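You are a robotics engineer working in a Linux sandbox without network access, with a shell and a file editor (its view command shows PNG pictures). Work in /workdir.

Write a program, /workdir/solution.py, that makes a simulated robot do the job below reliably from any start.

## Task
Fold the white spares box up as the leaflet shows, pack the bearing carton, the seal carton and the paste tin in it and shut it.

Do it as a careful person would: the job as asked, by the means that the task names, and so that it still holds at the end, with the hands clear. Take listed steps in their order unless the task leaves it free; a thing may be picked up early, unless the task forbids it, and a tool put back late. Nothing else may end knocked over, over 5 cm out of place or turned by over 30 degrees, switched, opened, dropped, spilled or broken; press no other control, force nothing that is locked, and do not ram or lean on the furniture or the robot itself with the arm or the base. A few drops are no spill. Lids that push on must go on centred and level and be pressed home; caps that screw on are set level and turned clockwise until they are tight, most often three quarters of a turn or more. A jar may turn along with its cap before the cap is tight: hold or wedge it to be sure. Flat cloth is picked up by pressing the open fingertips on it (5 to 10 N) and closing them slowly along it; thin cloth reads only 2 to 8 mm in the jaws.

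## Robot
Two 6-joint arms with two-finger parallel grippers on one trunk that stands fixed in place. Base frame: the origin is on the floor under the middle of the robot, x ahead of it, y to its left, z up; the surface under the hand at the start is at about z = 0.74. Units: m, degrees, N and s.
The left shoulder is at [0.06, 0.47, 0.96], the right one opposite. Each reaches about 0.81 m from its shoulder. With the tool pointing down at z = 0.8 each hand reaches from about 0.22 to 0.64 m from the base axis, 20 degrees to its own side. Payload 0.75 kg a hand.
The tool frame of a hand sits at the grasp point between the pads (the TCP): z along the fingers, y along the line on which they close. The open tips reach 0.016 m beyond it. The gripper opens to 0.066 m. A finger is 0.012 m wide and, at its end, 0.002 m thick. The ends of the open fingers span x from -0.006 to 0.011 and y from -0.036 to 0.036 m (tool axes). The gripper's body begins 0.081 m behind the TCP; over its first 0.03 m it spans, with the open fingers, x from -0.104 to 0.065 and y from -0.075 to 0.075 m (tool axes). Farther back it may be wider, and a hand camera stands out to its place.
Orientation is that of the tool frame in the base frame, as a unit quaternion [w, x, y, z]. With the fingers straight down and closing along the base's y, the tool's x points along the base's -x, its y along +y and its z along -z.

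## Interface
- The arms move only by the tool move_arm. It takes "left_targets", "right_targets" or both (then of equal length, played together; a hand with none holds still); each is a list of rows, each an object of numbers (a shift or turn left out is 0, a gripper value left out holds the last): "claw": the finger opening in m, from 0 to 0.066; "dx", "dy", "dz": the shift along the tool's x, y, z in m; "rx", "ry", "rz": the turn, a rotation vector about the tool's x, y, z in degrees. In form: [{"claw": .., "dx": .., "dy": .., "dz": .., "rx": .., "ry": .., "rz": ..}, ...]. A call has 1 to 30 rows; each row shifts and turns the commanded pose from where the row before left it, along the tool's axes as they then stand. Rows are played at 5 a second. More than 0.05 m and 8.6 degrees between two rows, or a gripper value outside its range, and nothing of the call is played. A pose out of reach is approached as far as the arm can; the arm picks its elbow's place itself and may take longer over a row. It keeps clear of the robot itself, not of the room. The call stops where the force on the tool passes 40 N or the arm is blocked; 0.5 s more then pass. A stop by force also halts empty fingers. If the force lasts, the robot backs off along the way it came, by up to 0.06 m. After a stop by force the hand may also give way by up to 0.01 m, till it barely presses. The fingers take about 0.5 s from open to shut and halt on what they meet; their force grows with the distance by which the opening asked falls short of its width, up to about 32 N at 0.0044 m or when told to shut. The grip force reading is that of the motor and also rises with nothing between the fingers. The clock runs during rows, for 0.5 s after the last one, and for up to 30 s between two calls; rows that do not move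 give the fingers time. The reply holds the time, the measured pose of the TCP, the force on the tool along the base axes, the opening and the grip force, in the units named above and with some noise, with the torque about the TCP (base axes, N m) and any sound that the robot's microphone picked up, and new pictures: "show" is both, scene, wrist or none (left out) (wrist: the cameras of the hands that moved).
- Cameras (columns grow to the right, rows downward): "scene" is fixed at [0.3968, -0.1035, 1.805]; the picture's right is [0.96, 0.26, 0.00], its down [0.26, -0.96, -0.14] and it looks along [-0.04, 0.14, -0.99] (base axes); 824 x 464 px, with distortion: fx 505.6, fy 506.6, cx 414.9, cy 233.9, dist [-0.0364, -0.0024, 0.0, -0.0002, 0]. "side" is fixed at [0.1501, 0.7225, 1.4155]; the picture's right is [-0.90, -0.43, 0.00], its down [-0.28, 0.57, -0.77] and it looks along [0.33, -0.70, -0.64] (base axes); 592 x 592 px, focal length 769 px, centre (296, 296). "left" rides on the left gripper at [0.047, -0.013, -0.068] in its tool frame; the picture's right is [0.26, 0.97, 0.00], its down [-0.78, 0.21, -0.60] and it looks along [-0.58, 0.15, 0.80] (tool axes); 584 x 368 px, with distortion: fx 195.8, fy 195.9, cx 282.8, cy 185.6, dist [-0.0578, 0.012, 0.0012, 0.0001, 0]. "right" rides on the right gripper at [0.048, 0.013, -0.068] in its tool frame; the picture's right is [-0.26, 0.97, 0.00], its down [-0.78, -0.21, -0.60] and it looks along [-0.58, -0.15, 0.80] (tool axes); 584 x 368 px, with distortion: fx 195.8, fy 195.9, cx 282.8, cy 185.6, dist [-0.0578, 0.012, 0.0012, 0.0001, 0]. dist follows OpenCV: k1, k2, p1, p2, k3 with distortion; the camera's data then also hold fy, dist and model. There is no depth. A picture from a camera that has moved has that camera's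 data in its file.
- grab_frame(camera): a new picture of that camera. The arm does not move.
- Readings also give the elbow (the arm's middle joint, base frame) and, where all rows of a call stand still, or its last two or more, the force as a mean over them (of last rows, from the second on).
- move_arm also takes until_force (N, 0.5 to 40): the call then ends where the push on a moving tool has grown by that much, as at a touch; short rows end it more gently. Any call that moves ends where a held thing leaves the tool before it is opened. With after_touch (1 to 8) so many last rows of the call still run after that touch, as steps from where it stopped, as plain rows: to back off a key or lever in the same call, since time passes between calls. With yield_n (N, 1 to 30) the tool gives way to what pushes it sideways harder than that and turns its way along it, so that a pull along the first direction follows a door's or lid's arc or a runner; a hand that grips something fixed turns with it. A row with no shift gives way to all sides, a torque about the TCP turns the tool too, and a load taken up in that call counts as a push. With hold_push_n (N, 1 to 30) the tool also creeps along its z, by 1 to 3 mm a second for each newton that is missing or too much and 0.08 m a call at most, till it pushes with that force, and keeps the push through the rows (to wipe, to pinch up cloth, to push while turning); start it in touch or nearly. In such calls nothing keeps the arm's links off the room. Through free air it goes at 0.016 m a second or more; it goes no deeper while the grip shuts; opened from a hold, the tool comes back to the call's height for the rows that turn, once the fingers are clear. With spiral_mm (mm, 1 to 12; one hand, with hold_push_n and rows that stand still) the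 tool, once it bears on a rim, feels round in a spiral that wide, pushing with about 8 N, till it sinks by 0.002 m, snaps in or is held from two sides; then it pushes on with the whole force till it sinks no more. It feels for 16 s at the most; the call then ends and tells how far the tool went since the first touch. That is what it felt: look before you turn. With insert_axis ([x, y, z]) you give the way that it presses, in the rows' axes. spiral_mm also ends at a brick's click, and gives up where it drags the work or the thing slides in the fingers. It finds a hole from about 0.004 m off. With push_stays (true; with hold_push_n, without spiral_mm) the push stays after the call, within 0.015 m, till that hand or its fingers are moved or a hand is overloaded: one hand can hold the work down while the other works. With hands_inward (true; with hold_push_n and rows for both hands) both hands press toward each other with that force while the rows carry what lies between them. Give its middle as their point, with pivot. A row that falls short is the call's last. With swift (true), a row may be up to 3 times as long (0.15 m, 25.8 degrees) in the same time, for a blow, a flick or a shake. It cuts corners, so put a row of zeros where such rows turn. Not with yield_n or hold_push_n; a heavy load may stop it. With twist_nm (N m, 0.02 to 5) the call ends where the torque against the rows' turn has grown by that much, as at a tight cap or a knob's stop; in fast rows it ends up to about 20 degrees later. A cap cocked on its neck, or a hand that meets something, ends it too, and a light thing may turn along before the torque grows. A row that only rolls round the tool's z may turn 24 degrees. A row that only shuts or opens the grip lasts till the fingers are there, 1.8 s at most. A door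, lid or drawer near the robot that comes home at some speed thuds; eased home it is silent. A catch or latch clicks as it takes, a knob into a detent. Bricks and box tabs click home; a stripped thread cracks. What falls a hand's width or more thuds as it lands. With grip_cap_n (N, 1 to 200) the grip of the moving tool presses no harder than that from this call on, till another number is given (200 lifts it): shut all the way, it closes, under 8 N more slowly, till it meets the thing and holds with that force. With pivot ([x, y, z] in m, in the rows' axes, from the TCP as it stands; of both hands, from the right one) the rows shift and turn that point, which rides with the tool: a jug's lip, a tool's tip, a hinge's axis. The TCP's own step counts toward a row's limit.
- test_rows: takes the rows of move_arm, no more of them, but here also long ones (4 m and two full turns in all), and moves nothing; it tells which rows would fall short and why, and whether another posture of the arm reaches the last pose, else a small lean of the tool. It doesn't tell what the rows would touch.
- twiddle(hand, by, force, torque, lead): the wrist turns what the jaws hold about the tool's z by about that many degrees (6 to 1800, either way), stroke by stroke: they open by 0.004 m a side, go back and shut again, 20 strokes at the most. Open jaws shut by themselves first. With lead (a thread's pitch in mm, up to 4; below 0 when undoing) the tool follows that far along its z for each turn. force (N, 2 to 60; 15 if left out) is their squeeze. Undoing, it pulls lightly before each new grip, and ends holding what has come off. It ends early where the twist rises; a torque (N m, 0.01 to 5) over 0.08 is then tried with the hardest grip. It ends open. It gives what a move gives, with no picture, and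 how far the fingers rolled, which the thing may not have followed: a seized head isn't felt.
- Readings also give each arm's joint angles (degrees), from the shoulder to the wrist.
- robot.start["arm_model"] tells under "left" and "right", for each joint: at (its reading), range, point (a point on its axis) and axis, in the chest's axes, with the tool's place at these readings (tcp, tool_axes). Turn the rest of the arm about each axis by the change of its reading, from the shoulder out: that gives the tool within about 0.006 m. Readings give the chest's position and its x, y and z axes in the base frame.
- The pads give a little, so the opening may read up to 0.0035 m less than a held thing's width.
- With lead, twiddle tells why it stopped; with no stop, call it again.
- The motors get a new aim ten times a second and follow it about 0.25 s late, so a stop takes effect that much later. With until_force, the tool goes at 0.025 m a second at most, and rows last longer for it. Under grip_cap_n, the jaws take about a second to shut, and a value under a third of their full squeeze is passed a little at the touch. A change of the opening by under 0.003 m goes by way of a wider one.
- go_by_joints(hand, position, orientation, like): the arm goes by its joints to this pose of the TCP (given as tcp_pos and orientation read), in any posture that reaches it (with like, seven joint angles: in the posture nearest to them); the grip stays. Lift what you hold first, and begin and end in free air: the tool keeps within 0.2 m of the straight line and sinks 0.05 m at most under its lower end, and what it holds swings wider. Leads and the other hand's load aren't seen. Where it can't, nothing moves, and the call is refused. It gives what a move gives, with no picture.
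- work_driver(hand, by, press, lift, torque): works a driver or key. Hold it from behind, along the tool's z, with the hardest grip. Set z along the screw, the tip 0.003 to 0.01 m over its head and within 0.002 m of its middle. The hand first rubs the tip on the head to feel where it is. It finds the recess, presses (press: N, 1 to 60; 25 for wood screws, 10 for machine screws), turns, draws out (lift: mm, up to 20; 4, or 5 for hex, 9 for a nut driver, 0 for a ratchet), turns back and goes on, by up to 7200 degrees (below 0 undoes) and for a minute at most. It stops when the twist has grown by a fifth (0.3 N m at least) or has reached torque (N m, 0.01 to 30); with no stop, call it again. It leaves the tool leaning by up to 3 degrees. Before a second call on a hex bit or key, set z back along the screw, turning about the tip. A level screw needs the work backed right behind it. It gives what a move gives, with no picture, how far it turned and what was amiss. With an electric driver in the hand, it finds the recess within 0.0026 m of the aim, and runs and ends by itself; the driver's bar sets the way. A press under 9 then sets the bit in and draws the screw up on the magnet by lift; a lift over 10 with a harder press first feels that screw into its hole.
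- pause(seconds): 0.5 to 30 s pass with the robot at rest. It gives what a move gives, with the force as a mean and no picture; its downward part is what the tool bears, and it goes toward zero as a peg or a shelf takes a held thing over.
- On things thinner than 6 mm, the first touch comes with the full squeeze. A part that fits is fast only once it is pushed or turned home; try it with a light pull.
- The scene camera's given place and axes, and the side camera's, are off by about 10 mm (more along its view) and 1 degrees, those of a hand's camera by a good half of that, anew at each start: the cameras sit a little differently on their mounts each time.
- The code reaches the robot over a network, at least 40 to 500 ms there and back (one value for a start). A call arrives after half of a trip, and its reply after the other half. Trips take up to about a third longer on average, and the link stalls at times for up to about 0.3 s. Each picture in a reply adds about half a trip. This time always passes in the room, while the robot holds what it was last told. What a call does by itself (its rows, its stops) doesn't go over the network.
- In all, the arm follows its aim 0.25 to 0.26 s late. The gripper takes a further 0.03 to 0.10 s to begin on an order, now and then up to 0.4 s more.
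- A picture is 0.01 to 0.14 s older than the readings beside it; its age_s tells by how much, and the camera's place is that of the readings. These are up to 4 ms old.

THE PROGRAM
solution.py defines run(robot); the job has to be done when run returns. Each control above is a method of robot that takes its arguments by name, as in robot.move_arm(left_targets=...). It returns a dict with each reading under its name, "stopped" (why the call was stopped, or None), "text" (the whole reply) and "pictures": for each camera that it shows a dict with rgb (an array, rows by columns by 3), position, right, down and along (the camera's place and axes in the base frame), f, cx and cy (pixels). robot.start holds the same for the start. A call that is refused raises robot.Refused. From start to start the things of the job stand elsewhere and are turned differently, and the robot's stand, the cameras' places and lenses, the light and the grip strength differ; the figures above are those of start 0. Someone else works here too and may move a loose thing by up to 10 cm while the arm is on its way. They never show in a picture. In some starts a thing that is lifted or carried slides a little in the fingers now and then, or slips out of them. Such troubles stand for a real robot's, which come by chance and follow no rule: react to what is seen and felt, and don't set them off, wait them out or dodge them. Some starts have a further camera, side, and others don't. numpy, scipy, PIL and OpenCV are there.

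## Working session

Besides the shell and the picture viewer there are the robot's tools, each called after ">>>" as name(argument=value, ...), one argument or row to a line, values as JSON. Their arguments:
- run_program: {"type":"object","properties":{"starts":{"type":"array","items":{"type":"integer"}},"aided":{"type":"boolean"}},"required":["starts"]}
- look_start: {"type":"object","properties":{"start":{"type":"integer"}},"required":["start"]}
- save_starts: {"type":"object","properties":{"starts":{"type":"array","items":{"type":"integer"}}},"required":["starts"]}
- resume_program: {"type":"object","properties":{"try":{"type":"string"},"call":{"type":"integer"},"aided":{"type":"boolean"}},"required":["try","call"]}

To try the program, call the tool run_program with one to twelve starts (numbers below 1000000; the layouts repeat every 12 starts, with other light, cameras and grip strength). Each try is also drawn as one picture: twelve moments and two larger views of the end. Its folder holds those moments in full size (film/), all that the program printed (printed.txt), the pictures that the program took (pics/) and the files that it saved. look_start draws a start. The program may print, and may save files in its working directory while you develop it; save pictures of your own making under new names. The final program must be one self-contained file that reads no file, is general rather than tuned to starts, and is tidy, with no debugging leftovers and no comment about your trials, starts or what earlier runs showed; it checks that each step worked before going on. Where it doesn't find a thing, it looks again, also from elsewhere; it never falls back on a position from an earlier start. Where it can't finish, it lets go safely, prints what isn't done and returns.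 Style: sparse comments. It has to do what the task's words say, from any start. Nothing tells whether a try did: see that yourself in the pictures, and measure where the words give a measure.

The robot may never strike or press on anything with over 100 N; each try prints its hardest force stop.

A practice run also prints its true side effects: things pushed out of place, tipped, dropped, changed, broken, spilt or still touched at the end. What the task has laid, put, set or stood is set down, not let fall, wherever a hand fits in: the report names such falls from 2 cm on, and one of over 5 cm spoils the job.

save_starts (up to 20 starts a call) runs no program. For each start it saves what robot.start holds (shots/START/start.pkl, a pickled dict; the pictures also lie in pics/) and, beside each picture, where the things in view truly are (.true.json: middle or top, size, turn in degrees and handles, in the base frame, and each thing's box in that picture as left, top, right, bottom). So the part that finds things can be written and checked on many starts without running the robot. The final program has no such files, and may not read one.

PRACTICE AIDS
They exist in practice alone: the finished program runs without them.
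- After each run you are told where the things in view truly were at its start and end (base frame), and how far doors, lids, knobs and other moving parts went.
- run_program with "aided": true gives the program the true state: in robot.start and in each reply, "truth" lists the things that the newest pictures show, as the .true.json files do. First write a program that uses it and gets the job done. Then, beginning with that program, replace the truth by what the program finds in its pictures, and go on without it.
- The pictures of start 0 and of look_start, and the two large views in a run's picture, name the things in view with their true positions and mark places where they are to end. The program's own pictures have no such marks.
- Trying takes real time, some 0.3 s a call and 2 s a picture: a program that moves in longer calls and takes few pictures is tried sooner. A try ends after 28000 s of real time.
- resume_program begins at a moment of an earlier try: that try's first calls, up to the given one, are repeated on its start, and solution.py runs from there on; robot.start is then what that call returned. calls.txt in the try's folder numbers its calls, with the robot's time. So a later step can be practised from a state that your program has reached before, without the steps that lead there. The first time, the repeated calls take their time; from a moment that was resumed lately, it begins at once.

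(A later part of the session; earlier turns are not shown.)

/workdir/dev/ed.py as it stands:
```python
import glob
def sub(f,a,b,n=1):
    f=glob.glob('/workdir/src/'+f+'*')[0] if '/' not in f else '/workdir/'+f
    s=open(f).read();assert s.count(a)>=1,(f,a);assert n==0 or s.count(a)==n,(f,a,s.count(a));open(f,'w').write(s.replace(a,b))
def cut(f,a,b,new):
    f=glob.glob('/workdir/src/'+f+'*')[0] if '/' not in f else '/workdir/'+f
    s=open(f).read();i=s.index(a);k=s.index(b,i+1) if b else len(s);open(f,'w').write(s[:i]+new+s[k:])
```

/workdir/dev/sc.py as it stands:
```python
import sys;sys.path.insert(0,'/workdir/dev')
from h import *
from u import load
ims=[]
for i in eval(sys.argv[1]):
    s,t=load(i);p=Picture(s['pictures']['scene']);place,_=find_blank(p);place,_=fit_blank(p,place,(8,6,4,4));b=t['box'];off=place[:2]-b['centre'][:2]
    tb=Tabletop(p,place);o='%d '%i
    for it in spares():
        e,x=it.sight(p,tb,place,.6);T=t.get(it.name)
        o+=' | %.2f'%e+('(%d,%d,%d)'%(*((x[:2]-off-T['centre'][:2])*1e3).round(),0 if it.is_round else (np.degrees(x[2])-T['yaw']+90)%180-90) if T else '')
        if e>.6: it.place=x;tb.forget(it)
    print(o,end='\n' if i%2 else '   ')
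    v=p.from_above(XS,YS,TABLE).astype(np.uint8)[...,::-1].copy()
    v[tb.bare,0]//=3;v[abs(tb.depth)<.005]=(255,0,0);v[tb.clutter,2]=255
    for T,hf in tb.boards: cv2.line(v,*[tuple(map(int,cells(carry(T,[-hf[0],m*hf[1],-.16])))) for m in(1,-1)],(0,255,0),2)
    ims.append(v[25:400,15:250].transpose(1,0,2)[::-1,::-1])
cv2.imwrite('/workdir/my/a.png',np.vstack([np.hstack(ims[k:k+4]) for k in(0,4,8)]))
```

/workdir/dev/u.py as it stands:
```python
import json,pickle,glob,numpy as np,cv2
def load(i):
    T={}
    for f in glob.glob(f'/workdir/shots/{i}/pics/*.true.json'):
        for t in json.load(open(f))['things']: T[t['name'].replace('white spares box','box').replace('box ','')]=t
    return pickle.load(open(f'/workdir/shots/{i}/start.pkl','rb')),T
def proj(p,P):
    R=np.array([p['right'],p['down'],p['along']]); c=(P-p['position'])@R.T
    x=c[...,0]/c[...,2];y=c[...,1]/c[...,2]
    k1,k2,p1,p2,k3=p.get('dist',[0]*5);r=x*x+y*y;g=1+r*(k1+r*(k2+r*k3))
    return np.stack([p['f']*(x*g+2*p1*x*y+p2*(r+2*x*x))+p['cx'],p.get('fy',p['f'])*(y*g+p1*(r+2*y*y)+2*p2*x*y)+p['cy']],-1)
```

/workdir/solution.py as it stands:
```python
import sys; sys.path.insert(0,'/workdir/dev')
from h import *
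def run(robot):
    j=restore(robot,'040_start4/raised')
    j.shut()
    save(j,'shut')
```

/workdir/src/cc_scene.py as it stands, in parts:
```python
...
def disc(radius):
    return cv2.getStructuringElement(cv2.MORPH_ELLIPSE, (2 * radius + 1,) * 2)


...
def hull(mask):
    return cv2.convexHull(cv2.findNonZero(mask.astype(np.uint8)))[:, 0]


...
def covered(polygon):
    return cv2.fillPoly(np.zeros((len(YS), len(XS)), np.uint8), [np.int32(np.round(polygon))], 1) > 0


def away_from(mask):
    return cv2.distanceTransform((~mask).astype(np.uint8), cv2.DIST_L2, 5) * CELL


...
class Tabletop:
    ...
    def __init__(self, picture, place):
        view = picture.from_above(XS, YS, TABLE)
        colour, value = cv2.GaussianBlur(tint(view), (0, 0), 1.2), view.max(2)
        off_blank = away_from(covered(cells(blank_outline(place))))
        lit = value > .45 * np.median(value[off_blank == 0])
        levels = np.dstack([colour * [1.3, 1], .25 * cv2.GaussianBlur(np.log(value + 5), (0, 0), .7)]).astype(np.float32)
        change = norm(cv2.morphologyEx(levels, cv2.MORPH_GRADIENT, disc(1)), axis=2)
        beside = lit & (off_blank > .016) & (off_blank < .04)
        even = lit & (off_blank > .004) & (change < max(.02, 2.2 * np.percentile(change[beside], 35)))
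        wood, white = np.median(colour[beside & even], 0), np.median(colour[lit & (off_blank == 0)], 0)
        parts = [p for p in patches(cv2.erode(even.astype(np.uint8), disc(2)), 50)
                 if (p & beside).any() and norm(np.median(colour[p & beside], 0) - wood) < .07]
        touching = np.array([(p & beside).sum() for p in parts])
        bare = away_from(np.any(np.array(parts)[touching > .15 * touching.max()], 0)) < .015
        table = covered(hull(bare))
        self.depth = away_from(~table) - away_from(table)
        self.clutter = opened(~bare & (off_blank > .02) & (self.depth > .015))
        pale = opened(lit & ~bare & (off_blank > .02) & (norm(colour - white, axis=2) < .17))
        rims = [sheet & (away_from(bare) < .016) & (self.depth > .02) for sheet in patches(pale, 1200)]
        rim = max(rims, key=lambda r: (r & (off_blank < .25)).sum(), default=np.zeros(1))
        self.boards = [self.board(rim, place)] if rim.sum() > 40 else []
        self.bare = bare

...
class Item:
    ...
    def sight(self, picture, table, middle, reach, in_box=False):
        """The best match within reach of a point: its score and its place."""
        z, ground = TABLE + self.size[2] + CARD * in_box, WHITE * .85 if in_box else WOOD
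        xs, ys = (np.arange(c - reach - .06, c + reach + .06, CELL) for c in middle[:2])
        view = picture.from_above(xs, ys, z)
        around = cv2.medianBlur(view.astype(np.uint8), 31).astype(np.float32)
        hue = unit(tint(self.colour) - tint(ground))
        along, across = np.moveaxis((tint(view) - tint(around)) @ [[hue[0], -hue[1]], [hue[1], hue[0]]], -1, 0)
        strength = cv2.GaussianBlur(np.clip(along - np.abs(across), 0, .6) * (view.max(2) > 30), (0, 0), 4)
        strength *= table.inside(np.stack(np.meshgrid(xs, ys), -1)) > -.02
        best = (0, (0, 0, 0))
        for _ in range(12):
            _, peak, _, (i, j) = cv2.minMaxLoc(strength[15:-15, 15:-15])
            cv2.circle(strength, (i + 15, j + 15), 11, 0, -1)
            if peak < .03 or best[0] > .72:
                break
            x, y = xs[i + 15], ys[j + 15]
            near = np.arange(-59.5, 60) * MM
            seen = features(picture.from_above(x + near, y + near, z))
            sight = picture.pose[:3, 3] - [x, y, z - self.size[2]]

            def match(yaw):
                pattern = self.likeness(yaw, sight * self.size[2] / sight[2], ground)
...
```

View /workdir/my/a.png

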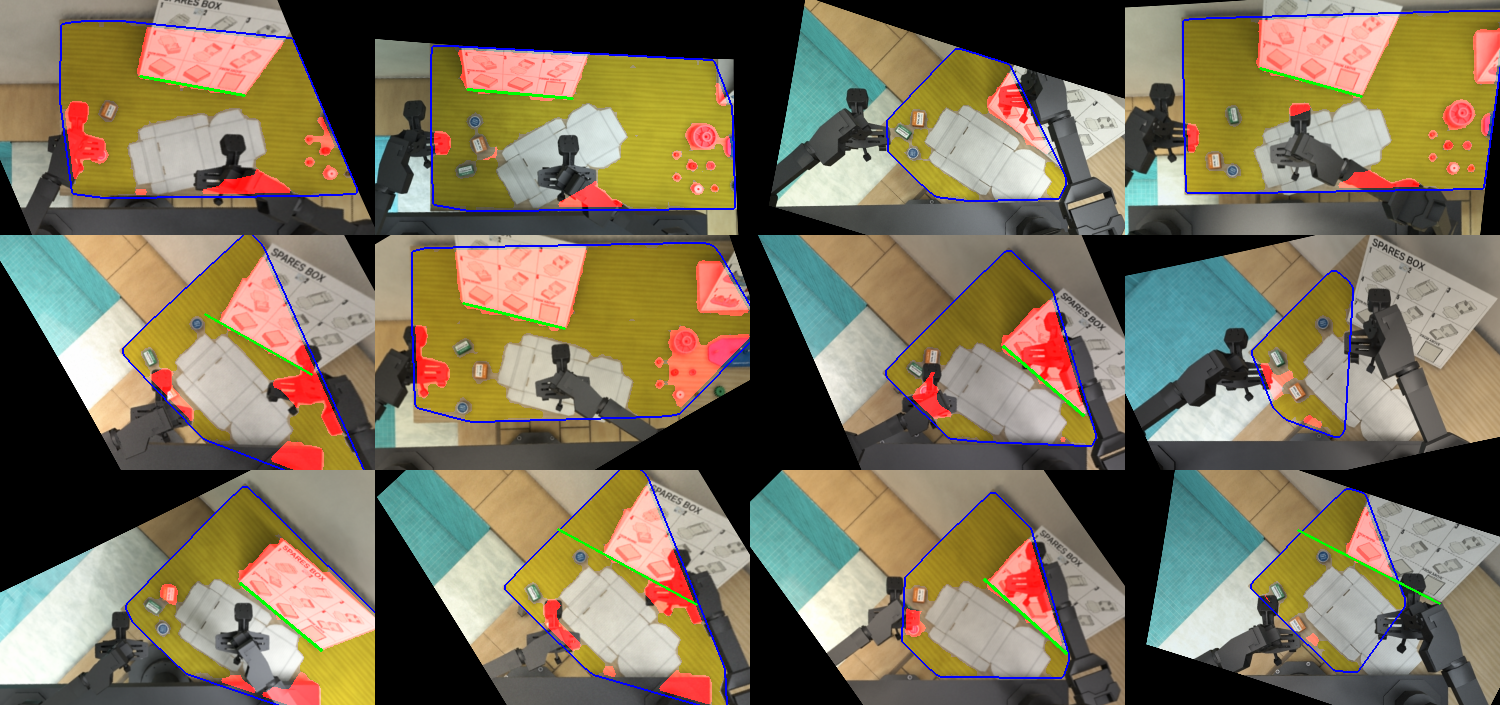

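```bash
cd /workdir && PYTHONPATH=dev python3 - <<'E'
from ed import *
sub('cc_',"        strength = cv2.GaussianBlur(np.clip(along - np.abs(across), 0, .6) * (view.max(2) > 30), (0, 0), 4)\n",
"""        strength = np.clip(along - np.abs(across) - .08, 0, .6) * (np.minimum(view.max(2), around.max(2)) > 30)
        strength = cv2.morphologyEx(cv2.GaussianBlur(strength, (0, 0), 4), cv2.MORPH_TOPHAT, disc(14))
""")
sub('cc_',"if peak < .03 or","if peak < .015 or")
sub('cc_',"table = covered(hull(bare))","table = covered(hull(bare | (away_from(off_blank > 0) > .06)))")
E
time python3 dev/sc.py '44,47,0,1,2,3,4,5,12,16,24,25,26,28,29,30,31,33,34'
```

```text
44  | 0.75(-3,3,1) | 0.77(-1,1,0) | 0.87(-3,1,0)   47  | 0.81(-3,6,-1) | 0.59(170,198,-77) | 0.90(2,3,0)
0  | 0.84(3,-3,-1) | 0.92(2,-4,0) | 0.88(3,-2,0)   1  | 0.76(1,-6,2) | 0.92(-1,-5,1) | 0.91(-2,-6,0)
2  | 0.86(1,-4,0) | 0.83(-2,-1,0) | 0.91(1,-3,0)   3  | 0.88(-5,6,0) | 0.89(-7,3,0) | 0.83(-9,3,0)
4  | 0.82(-1,-2,0) | 0.89(-3,-2,0) | 0.88(-1,-2,0)   5  | 0.79(2,5,0) | 0.92(4,0,-1) | 0.90(3,2,0)
12  | 0.72(0,1,-1) | 0.89(-1,4,2) | 0.79(-2,1,0)   16  | 0.77(-1,-4,1) | 0.86(-7,-7,1) | 0.91(0,-6,0)   24  | 0.80(1,1,-1) | 0.81(1,0,-2) | 0.87(0,1,0)   25  | 0.81(2,-5,1) | 0.91(0,-5,0) | 0.93(-2,-6,0)
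26  | 0.87(0,-2,0) | 0.74(-4,3,3) | 0.90(0,-1,0)   28  | 0.41(-4,-16,-2) | 0.51(364,94,23) | 0.38(19,-884,0)   29  | 0.75(5,-1,1) | 0.89(2,-5,-1) | 0.88(2,-4,0)
30  | 0.57(3,-1,-2) | 0.91(1,-3,-1) | 0.91(3,-2,0)   31  | 0.88(1,1,-1) | 0.64(0,-1,-1) | 0.43(2,0,0)
33  | 0.80(4,3,-2) | 0.91(6,0,-1) | 0.89(9,2,0)
34  | 0.73(-5,-5,1) | 0.72(-1,-6,2) | 0.91(1,-5,0)   
real	0m59.099s
user	1m12.937s
sys	0m0.525s
```

```bash
cd /workdir && for r in 023 024 025 032; do grep -v '^$' runs/${r}_start4/log.txt | sed -E 's/\.[0-9]//g; s/ +/ /g; s/ e-?[0-9]+,-?[0-9]+,-?[0-9]+//g' | cut -c1-250 | head -14; done; grep -v import runs/024_start4/solution.py
```

```text
-> shift [-0 -0. 0] 65 box 407,-38,1 12 t0 
65 side+ left [ 60 -20 1] 8 [33 55 42]: 0 o58 F29 | 9 o58 F24 | 20 o57 F26 | 30 o55 F25 | 40 o54 F23 | -> shift [-1. -0. 0.] 80 box 406,-38,1 12 t0 Sf?=14
80 side- right [30 0 -1] 8 [33 55 42]: 0 o54 F22 | 10 o54 F27 | 19 o53 F28 | 28 o53 F28 | 36 o51 F31 | [90] stopped in row 1 (right hand): the force on the tool passed its limit at 40 N (the readings are from after the stop); the commanded pose is no
-> shift [-0 -0. 0] 65 box 407,-38,1 12 t0 
65 side+ left [ 60 -20 1] 8 [33 55 42]: 0 o58 F32 | 9 o58 F24 | 19 o56 F24 | 29 o55 F22 | 39 o53 F18 | -> shift [-2. -0. 1.] 80 box 405,-38,1 13 t0 Sf?=14
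80 side- right [30 0 -1] 8 [33 55 42]: 0 o55 F24 | 9 o55 F26 | 19 o54 F27 | 28 o54 F29 | 38 o53 F29 | -> shift [5. 3. 0.] 95 box 410,-35,1 13 t0 Sn?=13 Sf?=14
95 side- right [60 0 -1] 14 [40 53 70]: 14 o60 F27 | 26 o58 F27 | 15 o55 F25 | 15 o53 F24 | 15 o49 F27 | -> shift [5. 3. 0.] 110 box 415,-32,1 13 t0 Sn?=14 Sf?=14
110 side- right [ 60 -10 -1] 15 [40 52 71]: 15 o60 F27 | 27 o59 F25 | 40 o57 F27 | 53 o55 F28 | 66 o52 F32 | -> shift [12 5 0] 125 box 428,-27,1 14 t0 Sn?=29 Sf?=14
125 side- left [-60 20 -1] 21 [ 40 18 124]: 30 o63 F20 | 54 o54 F24 | 70 o49 F29 | 88 o42 F27 | 107 o33 F28 | 132 o14 F31 | -> shift [ 3 -1 0] 141 box 432,-28,2 15 t0 Sn?=68 Sf?=14
141 side- right [0 0 1]: 78 o2 F6 | -> shift [-34 -21 -14] 150 box 397,-50,2 0 t0 Sn?=68 Sf?=14
CHECKPOINT slid call 150 t 281
150 side+ right [-60 10 1] 0 [-40 60 8 -90 45]: 16 o66 F19 | 32 o66 F19 | 54 o66 F18 | 82 o61 F15 | 113 o44 F15 | 135 o26 F14 | 146 o17 F29 | 152 o18 F25 | 161 o19 F24 | -> shift [-4 -1 -2] 176 box 392,-51,1 -3 t0 Sn?=68 Sf?=85 Eff?=-37 Ebf?=-37
176 side- left [-60 0 1] 0 [ 0 -60 22 60 45]: 68 o66 F15 | 84 o66 F15 | 104 o53 F17 | 119 o42 F17 | 135 o31 F17 | 143 o20 F23 | 154 o18 F30 | 161 o18 F24 | -> shift [ 0 -1. -0] 199 box 393,-52,1 -3 t0 Sn?=87 Sf?=85 Efn?=-37 Eff?=-37 Ebn=-37 Ebf=-37
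CHECKPOINT sides call 199 t 381
199 front ear+ left [-60 20 0] [-40 -40 8 90 -45]: 9 o0 F18 | 65 o0 F17 | 166 o0 F20 | -> shift [ 0 -2. -0] 219 box 393,-54,2 -4 t0 Sn?=86 Sf?=82 Efn?=-37 Eff?=84 Ebn=-37 Ebf=-37
219 front ear- left [0 0 0] [ 40 -40 22 30 90]: 5 o0 F11 | -5 o0 F20 | -12 o0 F15 | -> shift [ 2 -1 -1] 237 box 395,-55,1 -6 t0 Sn?=87 Sf?=84 Efn?=-2 Eff?=84 Ebn=-37 Ebf=-37
237 back ear+ right [0 0 0] [-40 40 22 -30 0]: 9 o0 F15 | 114 o0 F14 | 160 o0 F15 | -> shift [ 0. 0 -0. ] 255 box 395,-55,2 -6 t0 Sn?=87 Sf?=69 Efn?=-2 Eff?=84 Ebn=-37 Ebf=81
-> shift [ 0 -0 0] 202 box 393,-52,1 -3 t0 Sn?=87 Sf?=85 Efn?=-37 Eff?=-37 Ebn=-37 Ebf?=-37
202 front ear+ left [-50 12 -1 165] [ -40 -110 8 -90 0]: 29 o2 F18 | 96 o4 F15 | 163 o3 F19 | -> shift [-2. 1. 0.] 222 box 391,-51,1 -3 t0 Sn?=86 Sf?=86 Efn?=-37 Eff?=79 Ebn=-37 Ebf?=-37
222 front ear- left [ 0 0 1 82] [ 40 -45 8 30 90]: 1 o2 F10 | 40 o2 F12 | 80 o2 F12 | -> shift [-1. -1. 0.] 242 box 390,-52,1 -3 t0 Sn?=85 Sf?=86 Efn?=39 Eff?=79 Ebn=-37 Ebf?=-37
242 front ear- left [ 0 0 -1 165] [ 40 -110 8 30 90]: 78 o2 F10 | 120 o2 F8 | 164 o2 F26 | -> shift [-0. 1. 0.] 262 box 390,-51,1 -3 t0 Sn?=87 Sf?=86 Efn?=85 Eff?=79 Ebn=-37 Ebf?=-37
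262 back ear+ right [ 0 0 1 165] [ 0 110 8 -60 90]: 29 o2 F11 | 96 o2 F12 | 162 o2 F22 | -> shift [-0 0 -0] 284 box 390,-51,2 -3 t0 Sn?=87 Sf?=86 Efn?=85 Eff?=79 Ebn=-37 Ebf=80
284 back ear- right [ 0 0 -1 82] [ 0 110 8 30 0]: 2 o2 F9 | 42 o2 F6 | 81 o2 F10 | -> shift [-1. 1. 0.] 304 box 389,-50,2 -3 t0 Sn?=87 Sf?=86 Efn?=85 Eff?=79 Ebn=39 Ebf=80
304 back ear- right [ 0 0 1 165] [ 40 110 22 -30 -90]: 81 o2 F11 | 123 o2 F12 | 162 o2 F10 | -> shift [-0 0 0] 324 box 388,-49,2 -3 t0 Sn?=87 Sf?=86 Efn?=85 Eff?=79 Ebn=85 Ebf?=80
CHECKPOINT ears call 324 t 667
324 inner left [ 12 -10 -1] 8 [33 56 42]: 1 o59 F27 | 10 o59 F27 | 20 o57 F28 | 28 o54 F30 | 36 o51 F25 | -> shift [ 0 -7. -1] 341 box 389,-56,2 -4 t0 Sn?=86 Sf?=86 Efn?=85 Eff?=79 Ebn=85 Ebf?=80 I?=5
CHECKPOINT lip call 341 t 708
341 front left [15 0 1] [ 25 0 22 60 135]: 
349 box 388,-57,1 -4 t0 Sn=86 Sf=86 Efn=85 Eff=79 Ebn=85 Ebf=80 I=5 | tip [-13 185 1] err [ 1 1 -0. ] op 0 g 15 F [-6. 6. 6.]
351 box 389,-58,1 -4 t0 Sn=86 Sf=86 Efn=85 Eff=79 Ebn=85 Ebf=80 F=12 T=15 I=41 | tip [-11 149 47] err [3 0 5] op 0 g 15 F [-3. 6. -4.]
353 box 389,-58,1 -4 t0 Sn=86 Sf=82 Efn=87 Eff=86 Ebn=85 Ebf=80 F=74 T=5 I=20 | tip [-13 95 55. ] err [ 1 -6 16] op 0 g 15 F [-10. 12. 14.]
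-> shift [0 0 0] 344 box 389,-56,2 -4 t0 Sn?=86 Sf?=86 Efn?=85 Eff?=79 Ebn?=85 Ebf?=80 I?=5
344 front left [-25 -10 1] [ 15 -20 46 30 135]: 
352 box 390,-58,1 -5 t0 Sn=86 Sf=86 Efn=85 Eff=79 Ebn=85 Ebf=80 F=8 T=15 I=43 | tip [ 35 153 45] err [6. 2 4] op 0 g 17 F [-1. 5. -2.]
354 box 391,-59,1 -5 t0 Sn=86 Sf=82 Efn=89 Eff=88 Ebn=85 Ebf=80 F=85 T=4 I=20 | tip [32 84 51] err [ 3 -4 11] op 0 g 16 F [-7. 10. 9.]
356 box 391,-59,1 -5 t0 Sn=86 Sf=82 Efn=90 Eff=91 Ebn=85 Ebf=80 F=90 T=17 I=45 | tip [28 68 56] err [-1 -1 2. ] op 44 g 1 F [-7. 8. 8.]
358 box 391,-59,1 -5 t0 Sn=85 Sf=85 Efn=89 Eff=89 Ebn=85 Ebf=80 F=88 T=39 I=107 | tip [29. 64 22] err [-0 -6 8] op 31 g 4 F [-7. 6. 13.]
360 box 391,-59,1 -5 t0 Sn=87 Sf=87 Efn=89 Eff=89 Ebn=85 Ebf=80 F=90 T=51 I=119 | tip [27 71 14] err [-1 -7 1] op 15 g 12 F [-3. 2. 3.]
 [363] stopped in row 2 (left hand): the held thing left the tool; the commanded pose is now the measured one
364 top right [-70 50 -90] 28 76: 
374 box 394,-56,5 -5 t2 Sn=88 Sf=88 Efn=90 Eff=90 Ebn=84 Ebf=80 F=90 T=59 I=119 | tip [29 77. 12] err [ 0 -1 -0] op 9 g 4 F [ 2. -4. -1.]
376 box 394,-56,5 -5 t2 Sn=88 Sf=88 Efn=90 Eff=90 Ebn=84 Ebf=80 F=90 T=60 I=119 | tip [-69 79 57] err [0 3 2] op 0 g 16 F [ -3. -10. 14.]
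378 box 394,-56,5 -5 t2 Sn=88 Sf=88 Efn=89 Eff=89 Ebn=84 Ebf=80 F=90 T=76 I=103 | tip [-69 79 55] err [0 3 0] op 0 g 16 F [ 2. 9. 20.]
 [379] heard: click, click
380 box 394,-56,6 -5 t3 Sn=88 Sf=88 Efn=89 Eff=89 Ebn=84 Ebf=80 F=90 T=81 I=98 | tip [-69 79 55. ] err [ 0 3 -0. ] op 0 g 16 F [ 0. 9. 28.]
def run(robot):
    j=restore(robot,'005_start4/cal')
    for h in j.arms: j.jump(h,parked(h.hand))
    j.locate()
    def up(name,to):
        for k in range(5):
            if j.rest(name)>to: return
            j.pinch(name);j.locate()
        assert j.rest(name)>to
    up('side+',11);up('side-',58)
    j.slide('side-',np.array([.372,-.04,0]));j.locate()
    save(j,'slid')
    for name in ('side+','side-'):
        j.stroke(name,161);j.locate()
    save(j,'sides')
    assert min(j.rest('side+'),j.rest('side-'))>75
    for name in ('front ear+','front ear-','back ear+','back ear-'):
        j.fold_ear(name);j.locate()
    save(j,'ears')
    up('inner',6)
    save(j,'lip')
    j.roll_front();j.locate()
    save(j,'front')
```

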